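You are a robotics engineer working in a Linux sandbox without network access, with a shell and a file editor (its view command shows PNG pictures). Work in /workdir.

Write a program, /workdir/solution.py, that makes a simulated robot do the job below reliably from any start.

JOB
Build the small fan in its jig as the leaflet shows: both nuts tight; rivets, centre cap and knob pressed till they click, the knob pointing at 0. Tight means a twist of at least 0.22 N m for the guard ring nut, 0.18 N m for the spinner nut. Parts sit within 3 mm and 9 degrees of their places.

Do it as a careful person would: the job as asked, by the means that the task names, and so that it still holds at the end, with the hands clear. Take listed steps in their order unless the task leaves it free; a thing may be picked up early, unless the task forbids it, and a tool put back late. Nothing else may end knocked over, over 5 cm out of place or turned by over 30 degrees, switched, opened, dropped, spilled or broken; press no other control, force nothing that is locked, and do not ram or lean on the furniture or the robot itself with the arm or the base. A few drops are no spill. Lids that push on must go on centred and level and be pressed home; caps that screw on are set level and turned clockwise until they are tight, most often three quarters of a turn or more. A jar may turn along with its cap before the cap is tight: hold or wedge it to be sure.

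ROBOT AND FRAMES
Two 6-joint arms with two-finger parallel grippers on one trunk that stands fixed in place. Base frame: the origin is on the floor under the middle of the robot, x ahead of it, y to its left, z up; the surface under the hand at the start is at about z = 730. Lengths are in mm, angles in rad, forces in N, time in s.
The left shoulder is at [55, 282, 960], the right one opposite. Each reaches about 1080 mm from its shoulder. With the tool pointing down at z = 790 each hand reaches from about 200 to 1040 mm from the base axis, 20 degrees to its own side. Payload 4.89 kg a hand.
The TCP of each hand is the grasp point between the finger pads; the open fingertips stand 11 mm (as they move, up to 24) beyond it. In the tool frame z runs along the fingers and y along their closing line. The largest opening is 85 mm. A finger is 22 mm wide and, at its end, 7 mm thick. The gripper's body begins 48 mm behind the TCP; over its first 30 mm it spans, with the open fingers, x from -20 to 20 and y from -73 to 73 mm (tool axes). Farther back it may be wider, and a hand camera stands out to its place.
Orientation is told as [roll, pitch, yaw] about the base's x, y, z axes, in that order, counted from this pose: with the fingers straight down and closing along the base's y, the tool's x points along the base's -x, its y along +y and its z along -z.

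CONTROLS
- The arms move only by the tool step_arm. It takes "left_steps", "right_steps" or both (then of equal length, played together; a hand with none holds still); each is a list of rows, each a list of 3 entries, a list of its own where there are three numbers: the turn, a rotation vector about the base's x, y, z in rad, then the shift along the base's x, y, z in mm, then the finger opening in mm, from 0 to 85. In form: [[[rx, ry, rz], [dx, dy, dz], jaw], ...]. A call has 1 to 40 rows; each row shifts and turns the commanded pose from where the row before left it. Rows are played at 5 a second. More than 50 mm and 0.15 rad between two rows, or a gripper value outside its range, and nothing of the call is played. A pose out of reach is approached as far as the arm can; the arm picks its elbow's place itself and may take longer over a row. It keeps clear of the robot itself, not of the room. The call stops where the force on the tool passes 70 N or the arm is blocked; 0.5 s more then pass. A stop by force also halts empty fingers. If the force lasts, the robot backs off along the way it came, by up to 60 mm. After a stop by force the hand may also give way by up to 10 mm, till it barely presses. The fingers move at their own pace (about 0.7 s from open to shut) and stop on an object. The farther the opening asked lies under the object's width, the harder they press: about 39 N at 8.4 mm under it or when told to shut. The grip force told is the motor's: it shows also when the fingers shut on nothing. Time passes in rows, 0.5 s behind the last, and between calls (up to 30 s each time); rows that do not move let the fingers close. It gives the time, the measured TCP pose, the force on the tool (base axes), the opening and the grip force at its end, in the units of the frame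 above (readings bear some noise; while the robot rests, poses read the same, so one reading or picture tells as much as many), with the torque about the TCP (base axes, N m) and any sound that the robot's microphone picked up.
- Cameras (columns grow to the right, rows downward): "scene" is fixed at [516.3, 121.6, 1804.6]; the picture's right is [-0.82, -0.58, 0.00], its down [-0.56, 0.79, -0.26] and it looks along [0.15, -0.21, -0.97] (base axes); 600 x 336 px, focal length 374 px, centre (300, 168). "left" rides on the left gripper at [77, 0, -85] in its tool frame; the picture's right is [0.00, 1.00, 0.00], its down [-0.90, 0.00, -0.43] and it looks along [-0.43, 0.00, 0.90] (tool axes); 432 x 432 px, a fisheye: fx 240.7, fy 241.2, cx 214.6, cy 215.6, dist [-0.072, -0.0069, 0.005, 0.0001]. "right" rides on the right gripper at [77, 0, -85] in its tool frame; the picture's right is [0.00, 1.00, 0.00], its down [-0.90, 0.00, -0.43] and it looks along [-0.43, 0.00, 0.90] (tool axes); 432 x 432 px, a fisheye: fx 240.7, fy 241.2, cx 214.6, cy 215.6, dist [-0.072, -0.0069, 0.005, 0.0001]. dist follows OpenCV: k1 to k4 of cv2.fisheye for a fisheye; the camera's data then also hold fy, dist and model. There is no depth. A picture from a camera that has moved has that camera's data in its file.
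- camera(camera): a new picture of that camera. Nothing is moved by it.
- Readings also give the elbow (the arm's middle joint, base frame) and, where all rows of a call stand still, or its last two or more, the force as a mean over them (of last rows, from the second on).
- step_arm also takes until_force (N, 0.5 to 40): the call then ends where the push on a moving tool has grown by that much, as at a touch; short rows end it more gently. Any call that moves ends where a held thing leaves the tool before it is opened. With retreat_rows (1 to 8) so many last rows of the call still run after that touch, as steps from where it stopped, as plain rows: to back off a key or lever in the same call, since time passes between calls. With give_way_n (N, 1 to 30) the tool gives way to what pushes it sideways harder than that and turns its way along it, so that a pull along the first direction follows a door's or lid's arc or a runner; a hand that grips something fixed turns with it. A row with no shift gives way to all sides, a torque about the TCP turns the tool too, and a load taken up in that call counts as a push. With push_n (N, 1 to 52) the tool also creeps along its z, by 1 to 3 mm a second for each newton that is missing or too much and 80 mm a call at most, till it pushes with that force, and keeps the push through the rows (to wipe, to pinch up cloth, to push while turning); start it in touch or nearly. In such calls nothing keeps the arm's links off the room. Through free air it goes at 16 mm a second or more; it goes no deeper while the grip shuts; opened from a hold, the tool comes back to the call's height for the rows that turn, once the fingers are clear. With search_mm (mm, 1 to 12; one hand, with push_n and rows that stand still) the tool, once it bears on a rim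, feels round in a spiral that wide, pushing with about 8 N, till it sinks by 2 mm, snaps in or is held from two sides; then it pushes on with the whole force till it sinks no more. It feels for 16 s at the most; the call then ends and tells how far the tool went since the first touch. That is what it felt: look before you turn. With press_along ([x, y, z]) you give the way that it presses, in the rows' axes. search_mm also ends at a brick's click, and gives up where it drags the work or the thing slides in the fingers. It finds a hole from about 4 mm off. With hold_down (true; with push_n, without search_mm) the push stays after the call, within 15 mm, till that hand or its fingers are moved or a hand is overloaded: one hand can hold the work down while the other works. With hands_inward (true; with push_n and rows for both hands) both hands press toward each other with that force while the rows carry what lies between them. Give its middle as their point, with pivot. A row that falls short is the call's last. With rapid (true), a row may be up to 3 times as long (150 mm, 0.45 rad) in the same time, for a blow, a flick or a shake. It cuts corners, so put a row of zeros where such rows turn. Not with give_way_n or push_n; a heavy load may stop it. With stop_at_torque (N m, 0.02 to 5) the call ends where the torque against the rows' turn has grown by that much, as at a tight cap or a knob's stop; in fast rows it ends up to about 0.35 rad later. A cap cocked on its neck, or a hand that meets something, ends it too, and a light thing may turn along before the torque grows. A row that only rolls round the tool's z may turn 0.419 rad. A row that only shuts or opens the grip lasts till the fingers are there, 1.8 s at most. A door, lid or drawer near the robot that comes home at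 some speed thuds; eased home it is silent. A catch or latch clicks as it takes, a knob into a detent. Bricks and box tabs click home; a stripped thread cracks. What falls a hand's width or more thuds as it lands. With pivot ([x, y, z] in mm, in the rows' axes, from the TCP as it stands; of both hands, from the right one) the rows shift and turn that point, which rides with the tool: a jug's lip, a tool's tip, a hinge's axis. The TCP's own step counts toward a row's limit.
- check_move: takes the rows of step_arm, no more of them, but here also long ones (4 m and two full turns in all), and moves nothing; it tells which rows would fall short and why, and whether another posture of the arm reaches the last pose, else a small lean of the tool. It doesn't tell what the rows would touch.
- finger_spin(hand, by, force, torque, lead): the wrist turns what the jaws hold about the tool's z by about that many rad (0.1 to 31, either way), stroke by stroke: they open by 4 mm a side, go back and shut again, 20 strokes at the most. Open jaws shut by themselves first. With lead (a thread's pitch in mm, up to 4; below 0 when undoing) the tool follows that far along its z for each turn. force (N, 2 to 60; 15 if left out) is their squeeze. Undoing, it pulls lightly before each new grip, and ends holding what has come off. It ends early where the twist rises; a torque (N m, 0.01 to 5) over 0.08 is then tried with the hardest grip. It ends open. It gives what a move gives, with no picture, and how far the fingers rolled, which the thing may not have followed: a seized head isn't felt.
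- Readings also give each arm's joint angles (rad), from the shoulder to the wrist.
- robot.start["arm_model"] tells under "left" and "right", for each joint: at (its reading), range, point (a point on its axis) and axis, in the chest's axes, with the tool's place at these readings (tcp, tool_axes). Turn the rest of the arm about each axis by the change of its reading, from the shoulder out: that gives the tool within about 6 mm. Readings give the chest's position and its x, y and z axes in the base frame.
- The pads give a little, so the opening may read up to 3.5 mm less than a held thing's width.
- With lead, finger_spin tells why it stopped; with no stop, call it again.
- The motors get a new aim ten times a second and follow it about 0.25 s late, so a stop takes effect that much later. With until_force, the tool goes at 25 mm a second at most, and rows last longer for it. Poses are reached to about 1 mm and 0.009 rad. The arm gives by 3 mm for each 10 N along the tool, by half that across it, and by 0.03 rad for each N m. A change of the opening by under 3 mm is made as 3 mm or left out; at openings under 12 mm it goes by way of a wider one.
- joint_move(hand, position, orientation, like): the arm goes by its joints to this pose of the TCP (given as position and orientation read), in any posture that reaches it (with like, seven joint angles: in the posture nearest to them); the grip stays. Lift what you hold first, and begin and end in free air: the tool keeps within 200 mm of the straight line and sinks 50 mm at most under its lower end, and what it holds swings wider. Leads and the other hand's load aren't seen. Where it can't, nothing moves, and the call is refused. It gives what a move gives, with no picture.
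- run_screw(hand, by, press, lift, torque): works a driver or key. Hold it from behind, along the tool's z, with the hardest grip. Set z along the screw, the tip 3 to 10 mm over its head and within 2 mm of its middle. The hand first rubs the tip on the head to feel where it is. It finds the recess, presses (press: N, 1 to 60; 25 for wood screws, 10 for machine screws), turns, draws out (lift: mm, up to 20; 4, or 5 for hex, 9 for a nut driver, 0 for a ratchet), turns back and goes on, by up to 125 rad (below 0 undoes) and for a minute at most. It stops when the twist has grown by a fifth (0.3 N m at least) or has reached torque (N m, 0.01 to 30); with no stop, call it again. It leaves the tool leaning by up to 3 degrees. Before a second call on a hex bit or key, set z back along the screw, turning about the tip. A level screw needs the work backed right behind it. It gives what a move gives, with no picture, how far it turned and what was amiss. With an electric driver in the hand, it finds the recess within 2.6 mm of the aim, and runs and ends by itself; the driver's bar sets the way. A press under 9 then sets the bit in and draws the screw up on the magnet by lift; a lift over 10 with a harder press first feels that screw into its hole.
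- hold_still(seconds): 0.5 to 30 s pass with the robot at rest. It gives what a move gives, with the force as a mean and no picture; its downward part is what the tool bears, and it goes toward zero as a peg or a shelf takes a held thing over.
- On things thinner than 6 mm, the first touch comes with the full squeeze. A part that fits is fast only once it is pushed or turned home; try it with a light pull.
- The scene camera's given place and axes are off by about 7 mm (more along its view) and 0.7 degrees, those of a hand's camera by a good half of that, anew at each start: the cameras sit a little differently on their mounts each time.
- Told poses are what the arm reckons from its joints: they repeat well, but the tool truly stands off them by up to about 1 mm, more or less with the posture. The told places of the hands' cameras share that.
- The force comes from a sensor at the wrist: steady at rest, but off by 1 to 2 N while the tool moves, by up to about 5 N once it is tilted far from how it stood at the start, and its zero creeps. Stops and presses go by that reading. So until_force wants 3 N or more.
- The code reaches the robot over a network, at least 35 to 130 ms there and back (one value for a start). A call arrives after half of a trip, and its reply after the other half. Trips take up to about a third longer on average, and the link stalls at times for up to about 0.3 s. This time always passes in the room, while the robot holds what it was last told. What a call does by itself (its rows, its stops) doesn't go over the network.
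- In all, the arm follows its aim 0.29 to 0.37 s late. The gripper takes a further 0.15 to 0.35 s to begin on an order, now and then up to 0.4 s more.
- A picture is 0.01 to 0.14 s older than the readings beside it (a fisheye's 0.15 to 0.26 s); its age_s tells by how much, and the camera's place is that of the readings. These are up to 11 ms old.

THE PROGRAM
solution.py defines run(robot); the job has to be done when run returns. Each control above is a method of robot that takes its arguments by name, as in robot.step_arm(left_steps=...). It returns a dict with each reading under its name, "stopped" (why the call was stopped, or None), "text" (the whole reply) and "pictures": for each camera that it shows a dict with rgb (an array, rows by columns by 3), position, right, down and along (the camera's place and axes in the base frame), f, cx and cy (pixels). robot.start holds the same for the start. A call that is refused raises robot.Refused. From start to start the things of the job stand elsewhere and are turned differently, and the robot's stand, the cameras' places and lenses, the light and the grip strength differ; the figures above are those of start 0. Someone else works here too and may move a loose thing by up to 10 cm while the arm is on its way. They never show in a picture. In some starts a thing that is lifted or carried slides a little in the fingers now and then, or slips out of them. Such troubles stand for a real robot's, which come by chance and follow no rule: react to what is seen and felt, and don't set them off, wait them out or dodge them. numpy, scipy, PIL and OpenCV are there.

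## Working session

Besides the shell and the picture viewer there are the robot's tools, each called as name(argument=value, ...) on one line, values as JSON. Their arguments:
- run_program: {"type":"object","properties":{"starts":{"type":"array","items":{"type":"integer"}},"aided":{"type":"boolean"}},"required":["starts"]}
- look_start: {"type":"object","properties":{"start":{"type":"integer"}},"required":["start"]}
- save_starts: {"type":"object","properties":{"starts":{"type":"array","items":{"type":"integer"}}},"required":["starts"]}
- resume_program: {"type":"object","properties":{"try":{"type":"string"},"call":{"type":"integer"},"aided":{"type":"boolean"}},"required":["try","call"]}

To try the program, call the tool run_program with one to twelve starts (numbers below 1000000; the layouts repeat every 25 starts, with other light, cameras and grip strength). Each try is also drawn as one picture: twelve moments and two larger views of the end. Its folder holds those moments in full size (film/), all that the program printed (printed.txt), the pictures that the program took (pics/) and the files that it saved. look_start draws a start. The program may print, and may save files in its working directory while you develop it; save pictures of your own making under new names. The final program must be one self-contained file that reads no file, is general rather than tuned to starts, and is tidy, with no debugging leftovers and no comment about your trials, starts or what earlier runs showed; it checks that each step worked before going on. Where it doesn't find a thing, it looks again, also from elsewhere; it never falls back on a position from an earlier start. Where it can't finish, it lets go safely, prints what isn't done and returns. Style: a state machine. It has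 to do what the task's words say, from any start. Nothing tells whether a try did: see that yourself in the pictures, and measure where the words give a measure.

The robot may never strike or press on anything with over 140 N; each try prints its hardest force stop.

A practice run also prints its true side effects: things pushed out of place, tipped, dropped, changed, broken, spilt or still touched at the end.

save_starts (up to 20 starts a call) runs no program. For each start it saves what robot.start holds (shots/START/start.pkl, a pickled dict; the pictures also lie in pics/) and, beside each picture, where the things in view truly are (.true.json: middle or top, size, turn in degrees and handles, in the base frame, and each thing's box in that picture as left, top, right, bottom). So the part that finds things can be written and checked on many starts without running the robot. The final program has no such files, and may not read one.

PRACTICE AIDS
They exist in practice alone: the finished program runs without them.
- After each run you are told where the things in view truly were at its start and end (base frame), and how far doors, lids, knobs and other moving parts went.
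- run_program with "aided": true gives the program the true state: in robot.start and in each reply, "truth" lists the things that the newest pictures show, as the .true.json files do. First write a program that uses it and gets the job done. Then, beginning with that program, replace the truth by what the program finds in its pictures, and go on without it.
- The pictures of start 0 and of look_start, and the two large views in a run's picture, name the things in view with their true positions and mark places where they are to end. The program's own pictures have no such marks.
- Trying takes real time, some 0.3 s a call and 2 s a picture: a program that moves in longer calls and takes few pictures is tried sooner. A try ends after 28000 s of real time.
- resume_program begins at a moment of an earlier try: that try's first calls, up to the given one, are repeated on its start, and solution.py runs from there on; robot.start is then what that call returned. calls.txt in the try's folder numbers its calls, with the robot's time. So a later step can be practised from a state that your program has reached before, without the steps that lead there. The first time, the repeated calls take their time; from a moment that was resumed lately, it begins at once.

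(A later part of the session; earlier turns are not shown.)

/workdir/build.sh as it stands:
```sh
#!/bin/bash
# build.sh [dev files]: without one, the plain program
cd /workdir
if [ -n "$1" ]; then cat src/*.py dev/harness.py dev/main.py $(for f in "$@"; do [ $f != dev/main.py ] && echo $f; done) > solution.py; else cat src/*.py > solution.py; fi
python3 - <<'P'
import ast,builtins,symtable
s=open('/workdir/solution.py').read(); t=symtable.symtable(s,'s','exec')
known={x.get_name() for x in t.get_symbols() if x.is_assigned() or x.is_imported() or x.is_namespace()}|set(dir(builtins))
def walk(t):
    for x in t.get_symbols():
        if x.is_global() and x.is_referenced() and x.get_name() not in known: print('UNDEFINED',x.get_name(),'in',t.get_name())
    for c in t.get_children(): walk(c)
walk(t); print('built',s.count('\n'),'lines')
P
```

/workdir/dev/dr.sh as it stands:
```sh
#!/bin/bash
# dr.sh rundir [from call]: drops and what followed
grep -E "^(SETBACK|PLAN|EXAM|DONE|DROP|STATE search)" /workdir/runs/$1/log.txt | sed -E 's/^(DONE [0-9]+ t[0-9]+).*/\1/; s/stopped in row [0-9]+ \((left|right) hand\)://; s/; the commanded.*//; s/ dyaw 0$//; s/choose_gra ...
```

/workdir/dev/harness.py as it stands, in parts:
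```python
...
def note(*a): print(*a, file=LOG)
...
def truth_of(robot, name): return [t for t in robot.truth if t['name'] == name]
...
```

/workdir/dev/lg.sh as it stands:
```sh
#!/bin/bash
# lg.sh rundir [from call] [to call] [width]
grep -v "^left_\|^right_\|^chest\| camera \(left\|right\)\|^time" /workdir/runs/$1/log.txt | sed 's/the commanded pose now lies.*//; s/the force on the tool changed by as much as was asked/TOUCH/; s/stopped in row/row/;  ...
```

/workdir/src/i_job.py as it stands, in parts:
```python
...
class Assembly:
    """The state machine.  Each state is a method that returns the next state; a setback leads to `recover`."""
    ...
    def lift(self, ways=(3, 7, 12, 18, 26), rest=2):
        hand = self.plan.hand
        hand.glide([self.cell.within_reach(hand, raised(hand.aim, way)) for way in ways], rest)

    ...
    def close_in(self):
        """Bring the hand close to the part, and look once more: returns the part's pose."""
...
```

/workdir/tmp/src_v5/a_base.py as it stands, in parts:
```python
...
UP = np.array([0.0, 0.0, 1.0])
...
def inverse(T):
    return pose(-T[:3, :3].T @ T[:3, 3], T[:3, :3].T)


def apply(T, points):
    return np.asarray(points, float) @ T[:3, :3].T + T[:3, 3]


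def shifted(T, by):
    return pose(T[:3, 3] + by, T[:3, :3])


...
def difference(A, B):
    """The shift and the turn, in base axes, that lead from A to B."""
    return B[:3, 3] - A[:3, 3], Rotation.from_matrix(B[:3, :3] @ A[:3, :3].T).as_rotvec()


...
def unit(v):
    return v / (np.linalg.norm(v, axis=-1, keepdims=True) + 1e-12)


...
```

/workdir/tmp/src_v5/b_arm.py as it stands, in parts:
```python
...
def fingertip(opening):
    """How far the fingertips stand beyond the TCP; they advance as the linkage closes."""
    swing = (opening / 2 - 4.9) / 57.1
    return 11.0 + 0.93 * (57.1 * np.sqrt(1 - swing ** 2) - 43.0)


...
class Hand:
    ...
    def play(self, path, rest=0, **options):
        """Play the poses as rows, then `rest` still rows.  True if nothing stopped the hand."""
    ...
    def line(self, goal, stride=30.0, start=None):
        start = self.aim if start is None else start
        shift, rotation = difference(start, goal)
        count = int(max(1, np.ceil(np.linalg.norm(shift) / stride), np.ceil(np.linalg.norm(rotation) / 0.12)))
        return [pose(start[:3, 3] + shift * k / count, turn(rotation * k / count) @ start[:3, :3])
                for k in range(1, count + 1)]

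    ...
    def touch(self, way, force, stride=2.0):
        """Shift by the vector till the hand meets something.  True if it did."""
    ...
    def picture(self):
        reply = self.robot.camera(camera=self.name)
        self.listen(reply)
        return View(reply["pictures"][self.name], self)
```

```bash
cd /workdir && cat dev/sim.py; cat tmp/show.py; sed -n 1,60p dev/off.py; cat tmp/bench.py
```

```text
exec(open('/workdir/dev/off.py').read())
import time
NAMES={'white guard basket':BASKET,'guard ring nut':RING_NUT,'rotor hub':HUB,'rotor blade':BLADE,'spinner nut':SPINNER,'green-rimmed grille':GRILLE,'push rivet':RIVET,'centre cap':CAP,'dial knob':KNOB}
SH={BASKET:'B',RING_NUT:'N',HUB:'H',BLADE:'b',SPINNER:'S',GRILLE:'G',RIVET:'r',CAP:'C',KNOB:'K'}
def ctr(part,P): return apply(P,[38,0,4] if part is BLADE else UP*part.height/2)
def fake(s,jig=None):
    r=types.SimpleNamespace(start=pickle.load(open(f'/workdir/shots/{s%25}/start.pkl','rb')),Refused=KeyError)
    a=Assembly(r); b=[t for t in truth(s%25) if t['name']=='small fan body'][0]
    a.cell.jig=pose([b['centre'][0]+83,b['centre'][1],730]) if jig is None else jig; a.cell.unseen=0; return a
PARTS={p.name:p for p in SH}; TN={v:k for k,v in NAMES.items()}
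def ck(run,n):
    class U(pickle.Unpickler):
        def persistent_load(s,k): return types.SimpleNamespace(Refused=KeyError) if k=='spy' else PARTS[k[5:]] if k.startswith('part:') else globals()[k]
    return U(open('/workdir/runs/%s/ck%04d.pkl'%(run,n),'rb')).load()[0]
def inj(a,P): return apply(inverse(a.cell.jig),P[:3,3] if np.ndim(P)==2 else P).round(1)
"""show.py run half n1 n2 ... [@x,y,z in jig]: raw views around a place"""
exec(open('/workdir/dev/sim.py').read())
d='/workdir/runs/'+sys.argv[1]; half=int(sys.argv[2]); ns=[int(x) for x in sys.argv[3:] if x[0]!='@']; at=[x for x in sys.argv[3:] if x[0]=='@']
cks=[int(f[-8:-4]) for f in glob.glob(d+'/ck*.pkl')]; a=ck(sys.argv[1],min(cks))
c=apply(a.cell.jig,[float(x) for x in at[0][1:].split(',')]) if at else None
sheet([overlay(loadv(d,n),[],c,half,150/half if at else 0.8) for n in ns],min(len(ns),5 if at else 4))
"""offline helpers: loads the program's sources"""
import glob,pickle,types,json,sys
for f in sorted(glob.glob('/workdir/src/*.py')): exec(compile(open(f).read(),f,'exec'))
np.set_printoptions(suppress=True,linewidth=200,precision=2)
def RUN(n): return glob.glob('/workdir/runs/%03d_*'%n)[0] if isinstance(n,int) else n
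def loadv(run,n=None,mount=None):
    f=run if n is None else RUN(run)+'/v%04d.pkl'%n
    d=pickle.load(open(f,'rb')); T=d['told']
    pic=dict(rgb=d['rgb'],f=d['focal'][0],fy=d['focal'][1],cx=d['centre'][0],cy=d['centre'][1],dist=d['dist'],right=T[:3,0],down=T[:3,1],along=T[:3,2],position=T[:3,3])
    v=View(pic,types.SimpleNamespace(mount=d['mount'] if mount is None else mount,at=d['at'],width=d['width'])); v.truth=d['truth']; v.name=d['name']; v.n=int(f[-8:-4]); return v
def allv(run): return [loadv(f) for f in sorted(glob.glob(RUN(run)+'/v*.pkl'))]
def startv(s,h):
    d=pickle.load(open(f'/workdir/shots/{s}/start.pkl','rb')); r,p,y=d[h+'_orientation']
    return View(d['pictures'][h],types.SimpleNamespace(mount=np.zeros(6),at=tool_pose(d[h+'_position'],y,-p,r),width=85))
def overlay(v,items=(),centre=None,half=60,scale=4,mask=False,label=''):
    im=v.rgb[...,::-1].copy()
    if mask: im[v.free==0]=im[v.free==0]//2+np.array([90,0,90],np.uint8)
    im=cv2.resize(im,None,fx=scale,fy=scale,interpolation=cv2.INTER_CUBIC)
    for shape,T in items:
        for e in shape(apply(inverse(T),v.eye)):
            for p in v.project(apply(T,e.points)): cv2.circle(im,tuple(np.round(((p+.5)*scale-.5)*4).astype(int)),4,(0,0,255),-1,cv2.LINE_AA,2)
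    if centre is not None:
        c=v.project(centre) if len(centre)==3 else np.array(centre); c=np.clip(c,half,431-half).astype(int)
        im=im[int((c[1]-half)*scale):int((c[1]+half)*scale),int((c[0]-half)*scale):int((c[0]+half)*scale)].copy()
    cv2.putText(im,'%s %s'%(getattr(v,'n',''),label),(4,14),0,0.5,(0,255,255),1,cv2.LINE_AA)
    return im
def grid(v,T,ax,hw,hh,res,step=5):
    u,w={'z':([0,-1,0],[-1,0,0]),'x':([0,-1,0],[0,0,-1]),'y':([1,0,0],[0,0,-1])}[ax]
    A,B=np.meshgrid(np.arange(-hw,hw+1e-6,res),np.arange(-hh,hh+1e-6,res))
    uv=v.project(apply(T,A[...,None]*np.array(u)+B[...,None]*np.array(w))).astype(np.float32)
    im=cv2.remap(v.rgb,uv[...,0],uv[...,1],cv2.INTER_CUBIC)[...,::-1].copy(); ov=im.copy()
    for a in np.arange(-(hw//step)*step,hw+1,step): x=int(round((a+hw)/res)); cv2.line(ov,(x,0),(x,im.shape[0]),(255,255,0),1)
    for b in np.arange(-(hh//step)*step,hh+1,step): y=int(round((b+hh)/res)); cv2.line(ov,(0,y),(im.shape[1],y),(255,255,0),1)
    im=cv2.addWeighted(im,0.75,ov,0.25,0)
    for a in np.arange(-(hw//step)*step,hw+1,step): cv2.putText(im,'%g'%(a*sum(u)+0),(int((a+hw)/res)+2,12),0,0.4,(0,255,255),1)
    for b in np.arange(-(hh//step)*step,hh+1,step): cv2.putText(im,'%g'%(b*sum(w)+0),(2,int((b+hh)/res)-2),0,0.4,(0,255,255),1)
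    return im
def sheet(ims,cols,out='/workdir/tmp/m.png'):
    H=max(i.shape[0] for i in ims); W=max(i.shape[1] for i in ims)
    ims=[cv2.copyMakeBorder(i,0,H-i.shape[0]+3,0,W-i.shape[1]+3,cv2.BORDER_CONSTANT) for i in ims]
    while len(ims)%cols: ims.append(np.zeros_like(ims[0]))
    cv2.imwrite(out,np.vstack([np.hstack(ims[i:i+cols]) for i in range(0,len(ims),cols)]))
def truth(s):
    out=[]
    for c in ['scene','left','right']:
        for t in json.load(open(f'/workdir/shots/{s}/pics/000_{c}.true.json'))['things']:
            if not any(o['name']==t['name'] and o['centre']==t['centre'] for o in out): out.append(t)
    return out
def views_of(r):
    out={}
    for l in open(f'/workdir/runs/{r}/log.txt'):
        if l.startswith('VIEW'): _,n,lab=l.strip().split(' ',2); out.setdefault(lab,[]).append(loadv('/workdir/runs/'+r,int(n)))
    return out
def jig_of(r): return pickle.load(open(f'/workdir/runs/{r}/jig.pkl','rb'))
"""bench.py part-key run-glob : recall and false finds of things_in over saved views (steep ones)"""
exec(open('/workdir/dev/sim.py').read())
import os
from multiprocessing import Pool
parts=[p for p in SH if SH[p] in sys.argv[1]]; last=int(sys.argv[3]) if len(sys.argv)>3 else 9999
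def one(d):
    run=os.path.basename(d); cks=sorted(int(f[-8:-4]) for f in glob.glob(d+'/ck*.pkl')); rows=[]
    if not cks: return rows
    for f in sorted(glob.glob(d+'/v*.pkl')):
        n=int(f[-8:-4])
        if n<25 or n>last: continue
        v=loadv(f)
        if v.opening<80: continue
        a=ck(run,max([c for c in cks if c<n] or [cks[0]])); cell=a.cell; w=cell.beside_fan(v)
        for part in parts:
            if part not in a.wanted(): continue
            T=[np.array(t['centre'],float) for t in v.truth if t['name']==TN[part]]
            F=[x for x in things_in(cell,w,[part])]
            for c in T:
                if c[2]>775 or -unit(c-v.eye)[2]<0.8 or np.linalg.norm(c-v.eye)>340: continue
                ring=c+heading(np.arange(8)*np.pi/4)*min(part.radius,40)
                if not w.shows(w.project(ring)).all(): continue
                tr=max([x.trust for x in F if np.linalg.norm(ctr(part,x.pose)-c)<9] or [0]); rows.append((SH[part],'T',run[4:],n,round(float(tr),2)))
            for x in F:
                if x.trust>0.25 and all(np.linalg.norm(ctr(part,x.pose)-c)>=9 for c in T):
                    near=min(v.truth,key=lambda t:np.linalg.norm(np.array(t['centre'])-centre_of(x)))
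                    dd=np.linalg.norm(np.array(near['centre'])-centre_of(x))
                    rows.append((SH[part],'F',run[4:],n,round(float(x.trust),2),near['name'] if dd<30 else inj(a,centre_of(x))[:2].round().tolist()))
    return rows
with Pool(2) as p: R=[r for rows in p.map(one,sorted(glob.glob('/workdir/runs/'+sys.argv[2]))) for r in rows]
for part in parts:
    T=[r for r in R if r[0]==SH[part] and r[1]=='T']; F=[r for r in R if r[0]==SH[part] and r[1]=='F']
    tr=np.array([r[4] for r in T]); print(part.name,len(T),'found %.2f'%(tr>0.4).mean(),'weak %.2f'%(tr>0.15).mean(),'false>0.4',sum(r[4]>0.4 for r in F),'false>.25',len(F))
    print('  missed',[r[2:] for r in T if r[4]<=0.4][:14]); print('  false',sorted([r[2:] for r in F],key=lambda r:-r[2])[:8])
```

```bash
cd /workdir && cp -r src tmp/src_v6 && grep -E "^STATE" runs/026_start210/log.txt | sed -n 8,22p | tr '\n' ';'; echo; echo "RESUME=('026_start210',110,'choose_grasp')" > dev/r.py; cat >> dev/r.py <<'E'
_a2=Assembly.accept
def accept(self):
    r=_a2(self); return self.finish if len(self.cell.built)>=STOP else r
Assembly.accept=accept
E
echo "STOP=2" >> dev/r.py; ./build.sh dev/r.py
```

```text
STATE search n 52 t116;STATE find n 55 t121;STATE examine n 55 t121;STATE choose_grasp n 63 t138;STATE pick n 63 t138;STATE carry n 70 t154;STATE insert n 72 t157;STATE inspect n 76 t169;STATE find n 81 t176;STATE examine n 81 t176;STATE choose_grasp n 85 t182;STATE pick n 85 t182;STATE recover n 96 t202;STATE find n 99 t206;STATE search n 99 t206;
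built 2624 lines
```

resume_program(try="026_start210", call=110, aided=true)

```text
start 210: the program ran to its end; ended at 1081 s after 242 calls; force stops 0; side effects: none; picture: runs/027_start210/film.png
truly, at the start (base frame, mm): white guard basket middle [737.0, 112.0, 764.0], turned -75.0 degrees; rotor hub middle [548.0, 67.0, 748.0], turned -90.0 degrees; rotor blade middle [544.0, -214.0, 752.0], turned 0.0 degrees; rotor blade middle [544.0, -292.0, 752.0], turned 0.0 degrees; rotor blade middle [544.0, -370.0, 752.0], turned 0.0 degrees; green-rimmed grille middle [718.0, -378.0, 760.0], turned -90.0 degrees; guard ring nut middle [548.0, -8.0, 746.0], turned -90.0 degrees; spinner nut middle [548.0, 137.0, 749.0], turned -90.0 degrees; push rivet middle [523.0, -443.0, 753.0], turned -90.0 degrees; push rivet middle [568.0, -443.0, 753.0], turned -90.0 degrees; push rivet middle [523.0, -486.0, 753.0], turned -90.0 degrees; push rivet middle [568.0, -486.0, 753.0], turned -90.0 degrees; centre cap middle [548.0, 257.0, 747.0], turned -90.0 degrees; dial knob middle [548.0, 197.0, 747.0], turned -65.0 degrees; small fan body middle [634.0, -108.0, 800.0], turned -90.0 degrees; fan jig board middle [663.0, -108.0, 792.0], turned -90.0 degrees
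truly, at the end (base frame, mm): white guard basket middle [719.0, -108.0, 839.0], turned -90.0 degrees; rotor hub middle [548.0, 67.0, 748.0], turned -90.0 degrees; rotor blade middle [544.0, -214.0, 752.0], turned 0.0 degrees; rotor blade middle [544.0, -292.0, 752.0], turned 0.0 degrees; rotor blade middle [544.0, -370.0, 752.0], turned 0.0 degrees; green-rimmed grille middle [718.0, -378.0, 760.0], turned -90.0 degrees; guard ring nut middle [601.0, -39.0, 746.0], turned -93.0 degrees; spinner nut middle [548.0, 137.0, 749.0], turned -90.0 degrees; push rivet middle [523.0, -443.0, 753.0], turned -90.0 degrees; push rivet middle [568.0, -443.0, 753.0], turned -90.0 degrees; push rivet middle [523.0, -486.0, 753.0], turned -90.0 degrees; push rivet middle [568.0, -486.0, 753.0], turned -90.0 degrees; centre cap middle [548.0, 257.0, 747.0], turned -90.0 degrees; dial knob middle [548.0, 197.0, 747.0], turned -65.0 degrees
guard ring nut: no grasp fits
Not done: guard ring nut, hub, blade, blade, blade, spinner nut, grille, rivet, rivet, rivet, rivet, centre cap, knob
```

```bash
cd /workdir && ./dev/dr.sh 027_start210 200; ./dev/lg.sh 027_start210 110 150 230
```

```text
SETBACK choose_grasp 110 no grasp fits
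EXAM 0.79  n 121 guard ring nut@[-117.8,68.3,16.4] t0 err[0.6,0,0.2] truetilt 0
PLAN right cost 0.64 w 0 open 0 pick 20/-1 put 20/-6 open tilt 0 [-153,104,9]
EXAM find 0.79 T n 140 guard ring nut@[-153.2,103.6,16.4] t0 err[-34.8,34.4,0.2] truetilt 0
EXAM 0.84  n 148 guard ring nut@[-118,68.3,16.3] t0 err[0.4,-1,0] truetilt 0
PLAN right cost 0.64 w 0 open 0 pick 20/-2 put 20/-7 open tilt 0 [-153,104,9]
EXAM find 0.84 T n 167 guard ring nut@[-153.4,103.6,16.3] t0 err[-35,34.4,0] truetilt 0
EXAM 0.81  n 175 guard ring nut@[-117.8,68.3,16.4] t0 err[0.6,-0.9,0.1] truetilt 0
PLAN left cost 0.65 w 0 open 0 pick 20/7 put 20/5 open tilt 0 [-153,104,9]
EXAM find 0.81 T n 193 guard ring nut@[-153.2,103.6,16.4] t0 err[-35.8,35.5,0.1] truetilt 0
EXAM 0.83  n 201 guard ring nut@[-117.6,68.2,16.4] t0 err[-0.2,-0.1,0.1] truetilt 0
PLAN left cost 0.65 w 0 open 0 pick 20/7 put 20/6 open tilt 0 [-153,103,9]
EXAM find 0.83 T n 219 guard ring nut@[-153,103.5,16.4] t0 err[-35.6,35.3,0.1] truetilt 0
EXAM 0.84  n 227 guard ring nut@[-117.4,68.1,16.3] t1 err[-0,-0.2,0.1] truetilt 0
PLAN left cost 0.65 w 0 open 0 pick 20/9 put 20/7 open tilt 1 [-153,103,9]
EXAM 0.74  n 245 guard ring nut@[-117.6,67.6,16.1] t0 err[0.8,-0.7,-0.1] truetilt 0
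PLAN left cost 0.67 w 0 open 0 pick 20/9 put 20/8 open tilt 0 [-153,103,9]
EXAM 0.73  n 263 guard ring nut@[-117.6,67.8,16.1] t1 err[-0.2,-0.4,-0.1] truetilt 0
PLAN left cost 0.68 w 0 open 0 pick 20/-16 put 20/-17 open tilt 1 [-153,103,9]
EXAM 0.69  n 281 guard ring nut@[-117.7,67.8,15.9] t0 err[0.7,-0.4,-0.4] truetilt 0
PLAN left cost 0.68 w 0 open 0 pick 20/-16 put 20/-18 open tilt 0 [-153,103,9]
EXAM find 0.69 T n 298 guard ring nut@[-153.1,103.1,15.9] t0 err[-35.6,34,-0.4] truetilt 0
EXAM 0.82  n 306 guard ring nut@[-117,68.3,16.2] t0 err[0.3,-0.9,-0] truetilt 0
PLAN right cost 0.71 w 0 open 0 pick 20/-0 put 20/-7 open tilt 0 [-167,118,9]
EXAM find 0.82 T n 325 guard ring nut@[-166.6,117.7,16.2] t0 err[-49.1,48.6,-0] truetilt 0
EXAM 0.82  n 333 guard ring nut@[-116.9,68.7,16.4] t0 err[0.5,-0.6,0.1] truetilt 0
PLAN left cost 0.72 w 0 open 0 pick 20/-18 put 20/-20 open tilt 0 [-166,118,9]
EXAM find 0.82 T n 351 guard ring nut@[-166.4,118.1,16.4] t0 err[-49,48.9,0.1] truetilt 0
#111 t258 L  4r d[0.0, 0.0, 0.0] j85 -> 581.1,-40,820.3 o 0.007,-0.298,-0.026 F 0.4,0.4,0.9 T -0.04,0.07,-0.01 w 85.2/0 
#112 t258 L  1r d[0.0, 0.0, 0.0] j85 -> 581.1,-40,820.3 o 0.007,-0.298,-0.026 F 0.4,0.1,1 T 0,0.08,0 w 85.2/0 
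#113 t260 L  7r d[0.0, 0.0, 26.0] j85 -> 580.9,-40,845.9 o 0.007,-0.298,-0.026 F 0.2,0.2,0.1 T -0.02,0.02,-0.01 w 85.2/0 
STATE find n 113 t260
STATE examine n 113 t260
#114 t263 L  11r d[31.6, 45.0, 47.2] j85 -> 612.5,4.8,893.5 o 0,0.298,0.002 F -0.3,-0.5,0.5 T 0.06,-0.08,-0.03 w 85.2/0 
#116 t266 L  9r d[-0.1, -90.0, 0.0] j85 -> 612.2,-84.9,893.3 o 0,0.297,0.002 F 0,-0.7,0.9 T 0.1,-0.06,-0.02 w 85.2/0 
#118 t272 L  17r d[-35.8, 84.6, -48.4] j85 -> 576.4,-0.4,845 o 0.004,-0.297,-1.028 F 1,0.3,-0.6 T -0.04,0.1,-0.02 w 85.2/0 
#120 t276 L  15r d[4.8, -39.1, -29.4] j85 -> 581.5,-39.6,815.3 o 0.003,-0.298,-0.025 F -0.2,-0.3,0.6 T 0.06,-0.02,0.03 w 85.2/0 
EXAM choose_grasp 0.79  n 121 guard ring nut@[-117.8, 68.3, 16.4] t0 err[0.6, 0.0, 0.2] truetilt 0 dyaw 0
STATE choose_grasp n 121 t276
PLAN right cost 0.64 w 0 open 0 pick 20/-1 put 20/-6 open tilt 0 [-153.0, 104.0, 9.0]
STATE drag n 121 t276
#122 t312 L  27r d[-111.3, 551.1, 244.5] j85 -> 469.8,511.7,1060.5 o -0.002,-0.002,0 F 0.1,-0.4,0.6 T 0.06,0,0 w 85.2/0 
#123 t314 R  1r d[0.0, 0.0, 0.0] j0 -> 520.1,-438.5,1060.3 o -0.001,-0.002,-0.002 F 0.2,0.2,0.1 T -0.04,0.05,-0.01 w 0/42 
#124 t320 R  28r d[63.4, 393.7, -257.2] j0 -> 583.3,-45.1,803 o 0,-0.349,0.391 F 0,-0.7,0.5 T 0.07,0.04,0.06 w 0/42 
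FIT close_in [125] share 0.61 [0.49, -0.34, -0.06, -0.0, 0.0, 0.0]
FIT close_in [125] share 0.60 [0.43, -0.34, -0.07, -0.0, 0.0, 0.0]
#126 t322 R  4r d[0.5, -0.2, -10.1] j0 -> 583.4,-45.1,793.4 o 0,-0.349,0.391 F -0.2,-0.5,0.3 T 0.05,0,0.04 w 0/42 
#127 t324 R  8r d[0.2, 0.0, -14.2] j0 {'until_force': 4.0}-> 584.2,-45,779 o 0,-0.349,0.391 F 0.2,-0.3,0 T 0.06,0.04,0.04 w 0/42 
#128 t325 R  4r d[0.0, 0.0, -6.0] j0 {'until_force': 4.0}-> 584.1,-45,778.9 o 0,-0.349,0.391 F 0,0.2,-0.3 T -0.01,0,0.03 w 0/42 row 3: TOUCH; 
#129 t330 R  20r d[-35.4, 35.4, 0.0] j0 {'push_n': 4.0, 'press_along': [0, 0, -1]}-> 549.9,-10.7,765.3 o -0.005,-0.353,0.391 F 3.2,-3.9,4.2 T 0.03,0.07,0.09 w 0/41 
   off aim [  1.4  -1.1 -13.6] [-0.003, -0.005, -0.003]
#130 t331 R  5r d[0.0, 0.0, 6.0] j0 -> 548.2,-9.4,769.3 o -0.005,-0.353,0.391 F 0.3,-0.6,-0.9 T 0.1,0.01,0.04 w 0/42 
   off aim [-1.7  1.3 -2. ] [0.0, 0.0, 0.0]
#131 t333 R  7r d[0.0, 0.0, 26.0] j0 -> 549.1,-10,795.1 o -0.005,-0.353,0.391 F -0.2,0,-0.7 T 0.01,-0.04,0.01 w 0/41 
STATE examine n 131 t333
#132 t339 R  23r d[-28.5, -428.8, 264.8] j0 -> 520.3,-438.7,1059.6 o 0.003,0.003,0 F -0.2,0.6,0.9 T -0.1,0,0.01 w 0/42 
#133 t344 L  24r d[111.7, -471.2, -198.1] j85 -> 581.5,40.2,861.9 o -0.002,0.298,-0.002 F -0.4,-0.1,0.2 T 0,-0.08,-0.01 w 85.2/0 
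#135 t346 L  8r d[-2.3, -89.9, 15.9] j85 -> 579.1,-49.5,878.1 o -0.002,0.298,0 F 0.3,0.2,0.1 T -0.02,0.03,0 w 85.2/0 
#137 t352 L  14r d[-21.3, 40.7, -13.1] j85 -> 557.9,-9.1,865.5 o -0.001,-0.298,-1.019 F 1.2,0.1,-0.6 T -0.01,0.15,-0.03 w 85.2/0 
#139 t355 L  13r d[4.3, -11.6, -11.9] j85 -> 561.5,-20.5,853 o 0.004,-0.303,-0.024 F -0.1,-0.8,0.8 T 0.12,0.01,0.05 w 85.2/0 
EXAM find 0.79 T n 140 guard ring nut@[-153.2, 103.6, 16.4] t0 err[-34.8, 34.4, 0.2] truetilt 0 dyaw 0
STATE find n 140 t355
STATE examine n 140 t355
#141 t359 L  11r d[49.6, 25.4, 48.0] j85 -> 611.7,4.9,901.1 o 0,0.302,-0.004 F -0.5,-0.5,0.9 T 0.07,-0.12,-0.03 w 85.2/0 
#143 t361 L  9r d[0.0, -90.0, 0.0] j85 -> 611.7,-85.1,901.2 o 0,0.302,0.005 F 0,0,1.7 T -0.01,-0.08,0 w 85.2/0 
#145 t368 L  17r d[-34.7, 84.6, -56.4] j85 -> 577,-0.6,845 o 0.002,-0.3,-1.028 F 0.9,0.3,-0.2 T -0.03,0.11,-0.02 w 85.2/0 
#147 t371 L  15r d[4.7, -39.1, -29.5] j85 -> 582,-39.3,815.4 o -0.002,-0.3,-0.024 F 0,-0.4,1.1 T 0.08,0.02,0.03 w 85.2/0 
EXAM choose_grasp 0.84  n 148 guard ring nut@[-118.0, 68.3, 16.3] t0 err[0.4, -1.0, 0.0] truetilt 0 dyaw 0
STATE choose_grasp n 148 t371
PLAN right cost 0.64 w 0 open 0 pick 20/-2 put 20/-7 open tilt 0 [-153.0, 104.0, 9.0]
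STATE drag n 148 t371
#149 t407 L  27r d[-111.8, 551.1, 244.7] j85 -> 469.6,511.2,1060.1 o 0,-0.002,0.005 F -0.3,-0.9,0.5 T 0.14,-0.06,-0.01 w 85.2/0 
#150 t408 R  1r d[0.0, 0.0, 0.0] j0 -> 520.4,-438.2,1060 o 0.003,0.003,0 F 0.3,0.6,0.9 T -0.1,0.06,-0.01 w 0/42 
```

```bash
cd /workdir && cat > dev/x.py <<'E'
RESUME=('027_start210',121,'drag')
def drag(self):
    cell, plan, hand = self.cell, self.plan, self.plan.hand
    seen = self.close_in(); top = seen @ plan.grasp.tool
    note('tip in part', apply(inverse(seen) @ top, [[x,y,fingertip(0)] for x in (-11,11) for y in (-7,7)]))
    hand.touch(top[:3, 3] - hand.aim[:3, 3], 4.0) or hand.touch(-UP * 6.0, 4.0, 1.5)
    hand.picture()
    way = unit(difference(self.found.pose, plan.goal)[0])
    for k in range(8):
        hand.play([hand.aim] * 3 + hand.line(shifted(hand.aim, way*4*(k>0)), 2.0), rest=3, push_n=4.0, press_along=[0, 0, -1]); hand.aim=shifted(hand.aim,[0,0,(hand.at-hand.aim)[2,3]])
        hand.picture(); note('NUT',[(t['centre'],t['tilt']) for t in truth_of(self.robot,'guard ring nut')])
    self.lift()
Assembly.drag=drag
E
./build.sh dev/x.py; head -5 runs/027_start210/calls.txt; sed -n '118,124p' runs/027_start210/calls.txt | cut -c1-150
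```

```text
built 2631 lines
1 4.4 s step_arm
2 8.1 s step_arm
3 8.2 s camera
4 10.6 s step_arm
5 10.6 s camera
118 272.3 s step_arm
119 272.4 s camera
120 276.0 s step_arm
121 276.1 s camera
122 312.1 s step_arm
123 313.8 s step_arm
124 320.1 s step_arm
```

resume_program(try="027_start210", call=121, aided=true)

```text
start 210: the program ran to its end; ended at 373 s after 40 calls; force stops 0; side effects: none; picture: runs/028_start210/film.png
truly, at the start (base frame, mm): white guard basket middle [737.0, 112.0, 764.0], turned -75.0 degrees; rotor hub middle [548.0, 67.0, 748.0], turned -90.0 degrees; rotor blade middle [544.0, -214.0, 752.0], turned 0.0 degrees; rotor blade middle [544.0, -292.0, 752.0], turned 0.0 degrees; rotor blade middle [544.0, -370.0, 752.0], turned 0.0 degrees; green-rimmed grille middle [718.0, -378.0, 760.0], turned -90.0 degrees; guard ring nut middle [548.0, -8.0, 746.0], turned -90.0 degrees; spinner nut middle [548.0, 137.0, 749.0], turned -90.0 degrees; push rivet middle [523.0, -443.0, 753.0], turned -90.0 degrees; push rivet middle [568.0, -443.0, 753.0], turned -90.0 degrees; push rivet middle [523.0, -486.0, 753.0], turned -90.0 degrees; push rivet middle [568.0, -486.0, 753.0], turned -90.0 degrees; centre cap middle [548.0, 257.0, 747.0], turned -90.0 degrees; dial knob middle [548.0, 197.0, 747.0], turned -65.0 degrees; small fan body middle [634.0, -108.0, 800.0], turned -90.0 degrees; fan jig board middle [663.0, -108.0, 792.0], turned -90.0 degrees
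truly, at the end (base frame, mm): white guard basket middle [719.0, -108.0, 839.0], turned -90.0 degrees; rotor hub middle [548.0, 67.0, 748.0], turned -90.0 degrees; rotor blade middle [544.0, -214.0, 752.0], turned 0.0 degrees; rotor blade middle [544.0, -292.0, 752.0], turned 0.0 degrees; rotor blade middle [544.0, -370.0, 752.0], turned 0.0 degrees; green-rimmed grille middle [718.0, -378.0, 760.0], turned -90.0 degrees; guard ring nut middle [598.0, -35.0, 746.0], turned -96.0 degrees; spinner nut middle [548.0, 137.0, 749.0], turned -90.0 degrees; centre cap middle [548.0, 257.0, 747.0], turned -90.0 degrees; dial knob middle [548.0, 197.0, 747.0], turned -65.0 degrees; small fan body middle [634.0, -108.0, 800.0], turned -90.0 degrees; fan jig board middle [663.0, -108.0, 792.0], turned -90.0 degrees; small fan leaflet middle [1016.0, -66.0, 863.0], turned -88.0 degrees
guard ring nut: it is no longer where it was
```

```bash
cd /workdir && ./dev/lg.sh 028_start210 125 152 230 | grep -v "^FIT" | head -50
```

```text
#125 t282 L  4r d[0.0, 0.0, 0.0] j56 -> 547.1,-8.9,790 o 0.007,-0.009,-0.864 F -0.1,-0.4,0.9 T 0.07,-0.02,0 w 56.5/0 
#126 t283 L  1r d[0.0, 0.0, 0.0] j56 -> 547.1,-8.9,790.1 o 0.007,-0.009,-0.864 F -0.4,-0.5,0.8 T 0.08,-0.06,0.01 w 56.5/0 
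#127 t285 L  7r d[0.0, 0.0, 26.0] j56 -> 547.2,-8.6,815.3 o 0.007,-0.009,-0.864 F 0,0.3,-0.1 T -0.04,0,-0.01 w 56.5/0 
STATE find n 127 t285
STATE examine n 127 t285
#128 t289 L  14r d[62.7, 13.8, 93.6] j56 -> 610.4,4.9,909.5 o 0.002,0.302,0.006 F -0.3,-0.1,0.9 T 0,-0.09,0 w 56.5/0 
#129 t290 L  1r d[0.0, 0.0, 0.0] j85 -> 610.4,4.9,909.6 o 0.002,0.302,0.006 F -0.4,0,0.7 T -0.01,-0.1,0 w 85.2/0 
#131 t293 L  9r d[2.2, -89.9, -15.8] j85 -> 612.4,-85,893.4 o 0.002,0.302,0.006 F 0,0.1,0.9 T -0.02,-0.05,0 w 85.2/0 
#133 t299 L  17r d[-35.9, 84.6, -48.4] j85 -> 576.7,-0.3,845.2 o 0,-0.304,-1.031 F 0.6,0.4,-0.1 T -0.04,0.09,-0.01 w 85.2/0 
#135 t303 L  15r d[4.8, -39.1, -29.5] j85 -> 581.2,-39.5,815.8 o 0.004,-0.3,-0.031 F -0.2,-0.2,0.9 T 0.05,-0.01,0.02 w 85.2/0 
EXAM choose_grasp 0.82  n 136 guard ring nut@[-117.9, 68.3, 16.3] t0 err[0.5, 0.0, 0.1] truetilt 0 dyaw 0
STATE choose_grasp n 136 t303
PLAN right cost 0.64 w 0 open 0 pick 20/-1 put 20/-6 open tilt 0 [-153.0, 104.0, 9.0]
#137 t339 L  27r d[-111.3, 551.0, 244.3] j85 -> 469.8,511.5,1060.3 o 0,-0.002,-0.002 F 0.5,-0.4,0.4 T 0.06,0.05,0 w 85.2/0 
#138 t341 R  1r d[0.0, 0.0, 0.0] j0 -> 520.1,-438.6,1060.3 o -0.001,-0.002,-0.002 F -0.1,0.5,0.2 T -0.05,0.01,0 w 0/41 
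#139 t348 R  28r d[63.3, 393.7, -257.4] j0 -> 583.4,-44.4,802.8 o 0,-0.349,0.391 F 0.3,-0.1,-0.3 T 0.03,0.03,0.03 w 0/41 
#141 t349 R  4r d[0.4, -0.6, -10.1] j0 -> 584.2,-45.1,792.8 o 0,-0.349,0.391 F 0.4,-0.4,0.3 T 0.04,0.08,0.05 w 0/41 
tip in part [[  2.92  -3.79  20.89]
 [ -3.47   8.66  20.84]
 [-15.45 -13.26  13.34]
 [-21.84  -0.81  13.29]]
#142 t351 R  8r d[-0.1, 0.0, -14.1] j0 {'until_force': 4.0}-> 583.7,-45.2,779.2 o 0,-0.349,0.391 F 0.2,-0.2,-0.1 T 0.03,0.04,0.03 w 0/41 
#143 t352 R  4r d[0.0, 0.0, -6.0] j0 {'until_force': 4.0}-> 583.7,-45.2,779.2 o 0,-0.347,0.391 F 0.3,-0.4,0.2 T 0.05,0.07,0.05 w 0/41 row 3: TOUCH; 
#145 t354 R  7r d[0.0, 0.0, 0.0] j0 {'push_n': 4.0, 'press_along': [0, 0, -1]}-> 583.8,-45.1,779.1 o 0,-0.349,0.391 F -0.1,-0.6,2.7 T 0.04,0.06,0.05 w 0/42 
NUT [([600.0, -40.0, 746.0], 0)]
#147 t357 R  8r d[-2.8, 2.8, 0.0] j0 {'push_n': 4.0, 'press_along': [0, 0, -1]}-> 581.8,-43.8,779.1 o -0.003,-0.351,0.391 F 2,-3.3,4.4 T -0.02,0.03,0.05 w 0/42 
   off aim [ 0.8 -1.4  0. ] [-0.002, -0.003, -0.002]
NUT [([600.0, -39.0, 746.0], 0)]
#149 t359 R  8r d[-2.8, 2.8, 0.0] j0 {'push_n': 4.0, 'press_along': [0, 0, -1]}-> 578.7,-40.5,779.1 o -0.002,-0.349,0.391 F 0.6,-2.4,2.4 T 0.08,-0.01,0.07 w 0/41 
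   off aim [ 0.5 -0.9  0. ] [-0.002, -0.0, -0.002]
NUT [([598.0, -36.0, 746.0], 0)]
#151 t362 R  8r d[-2.8, 2.8, 0.0] j0 {'push_n': 4.0, 'press_along': [0, 0, -1]}-> 575.5,-37.2,778.2 o 0,-0.351,0.391 F 0.9,-1.3,5.1 T 0.03,0.09,0.05 w 0/41 
NUT [([598.0, -36.0, 746.0], 1)]
```

```bash
cd /workdir && ./build.sh dev/main.py
```

```text
built 2618 lines
```

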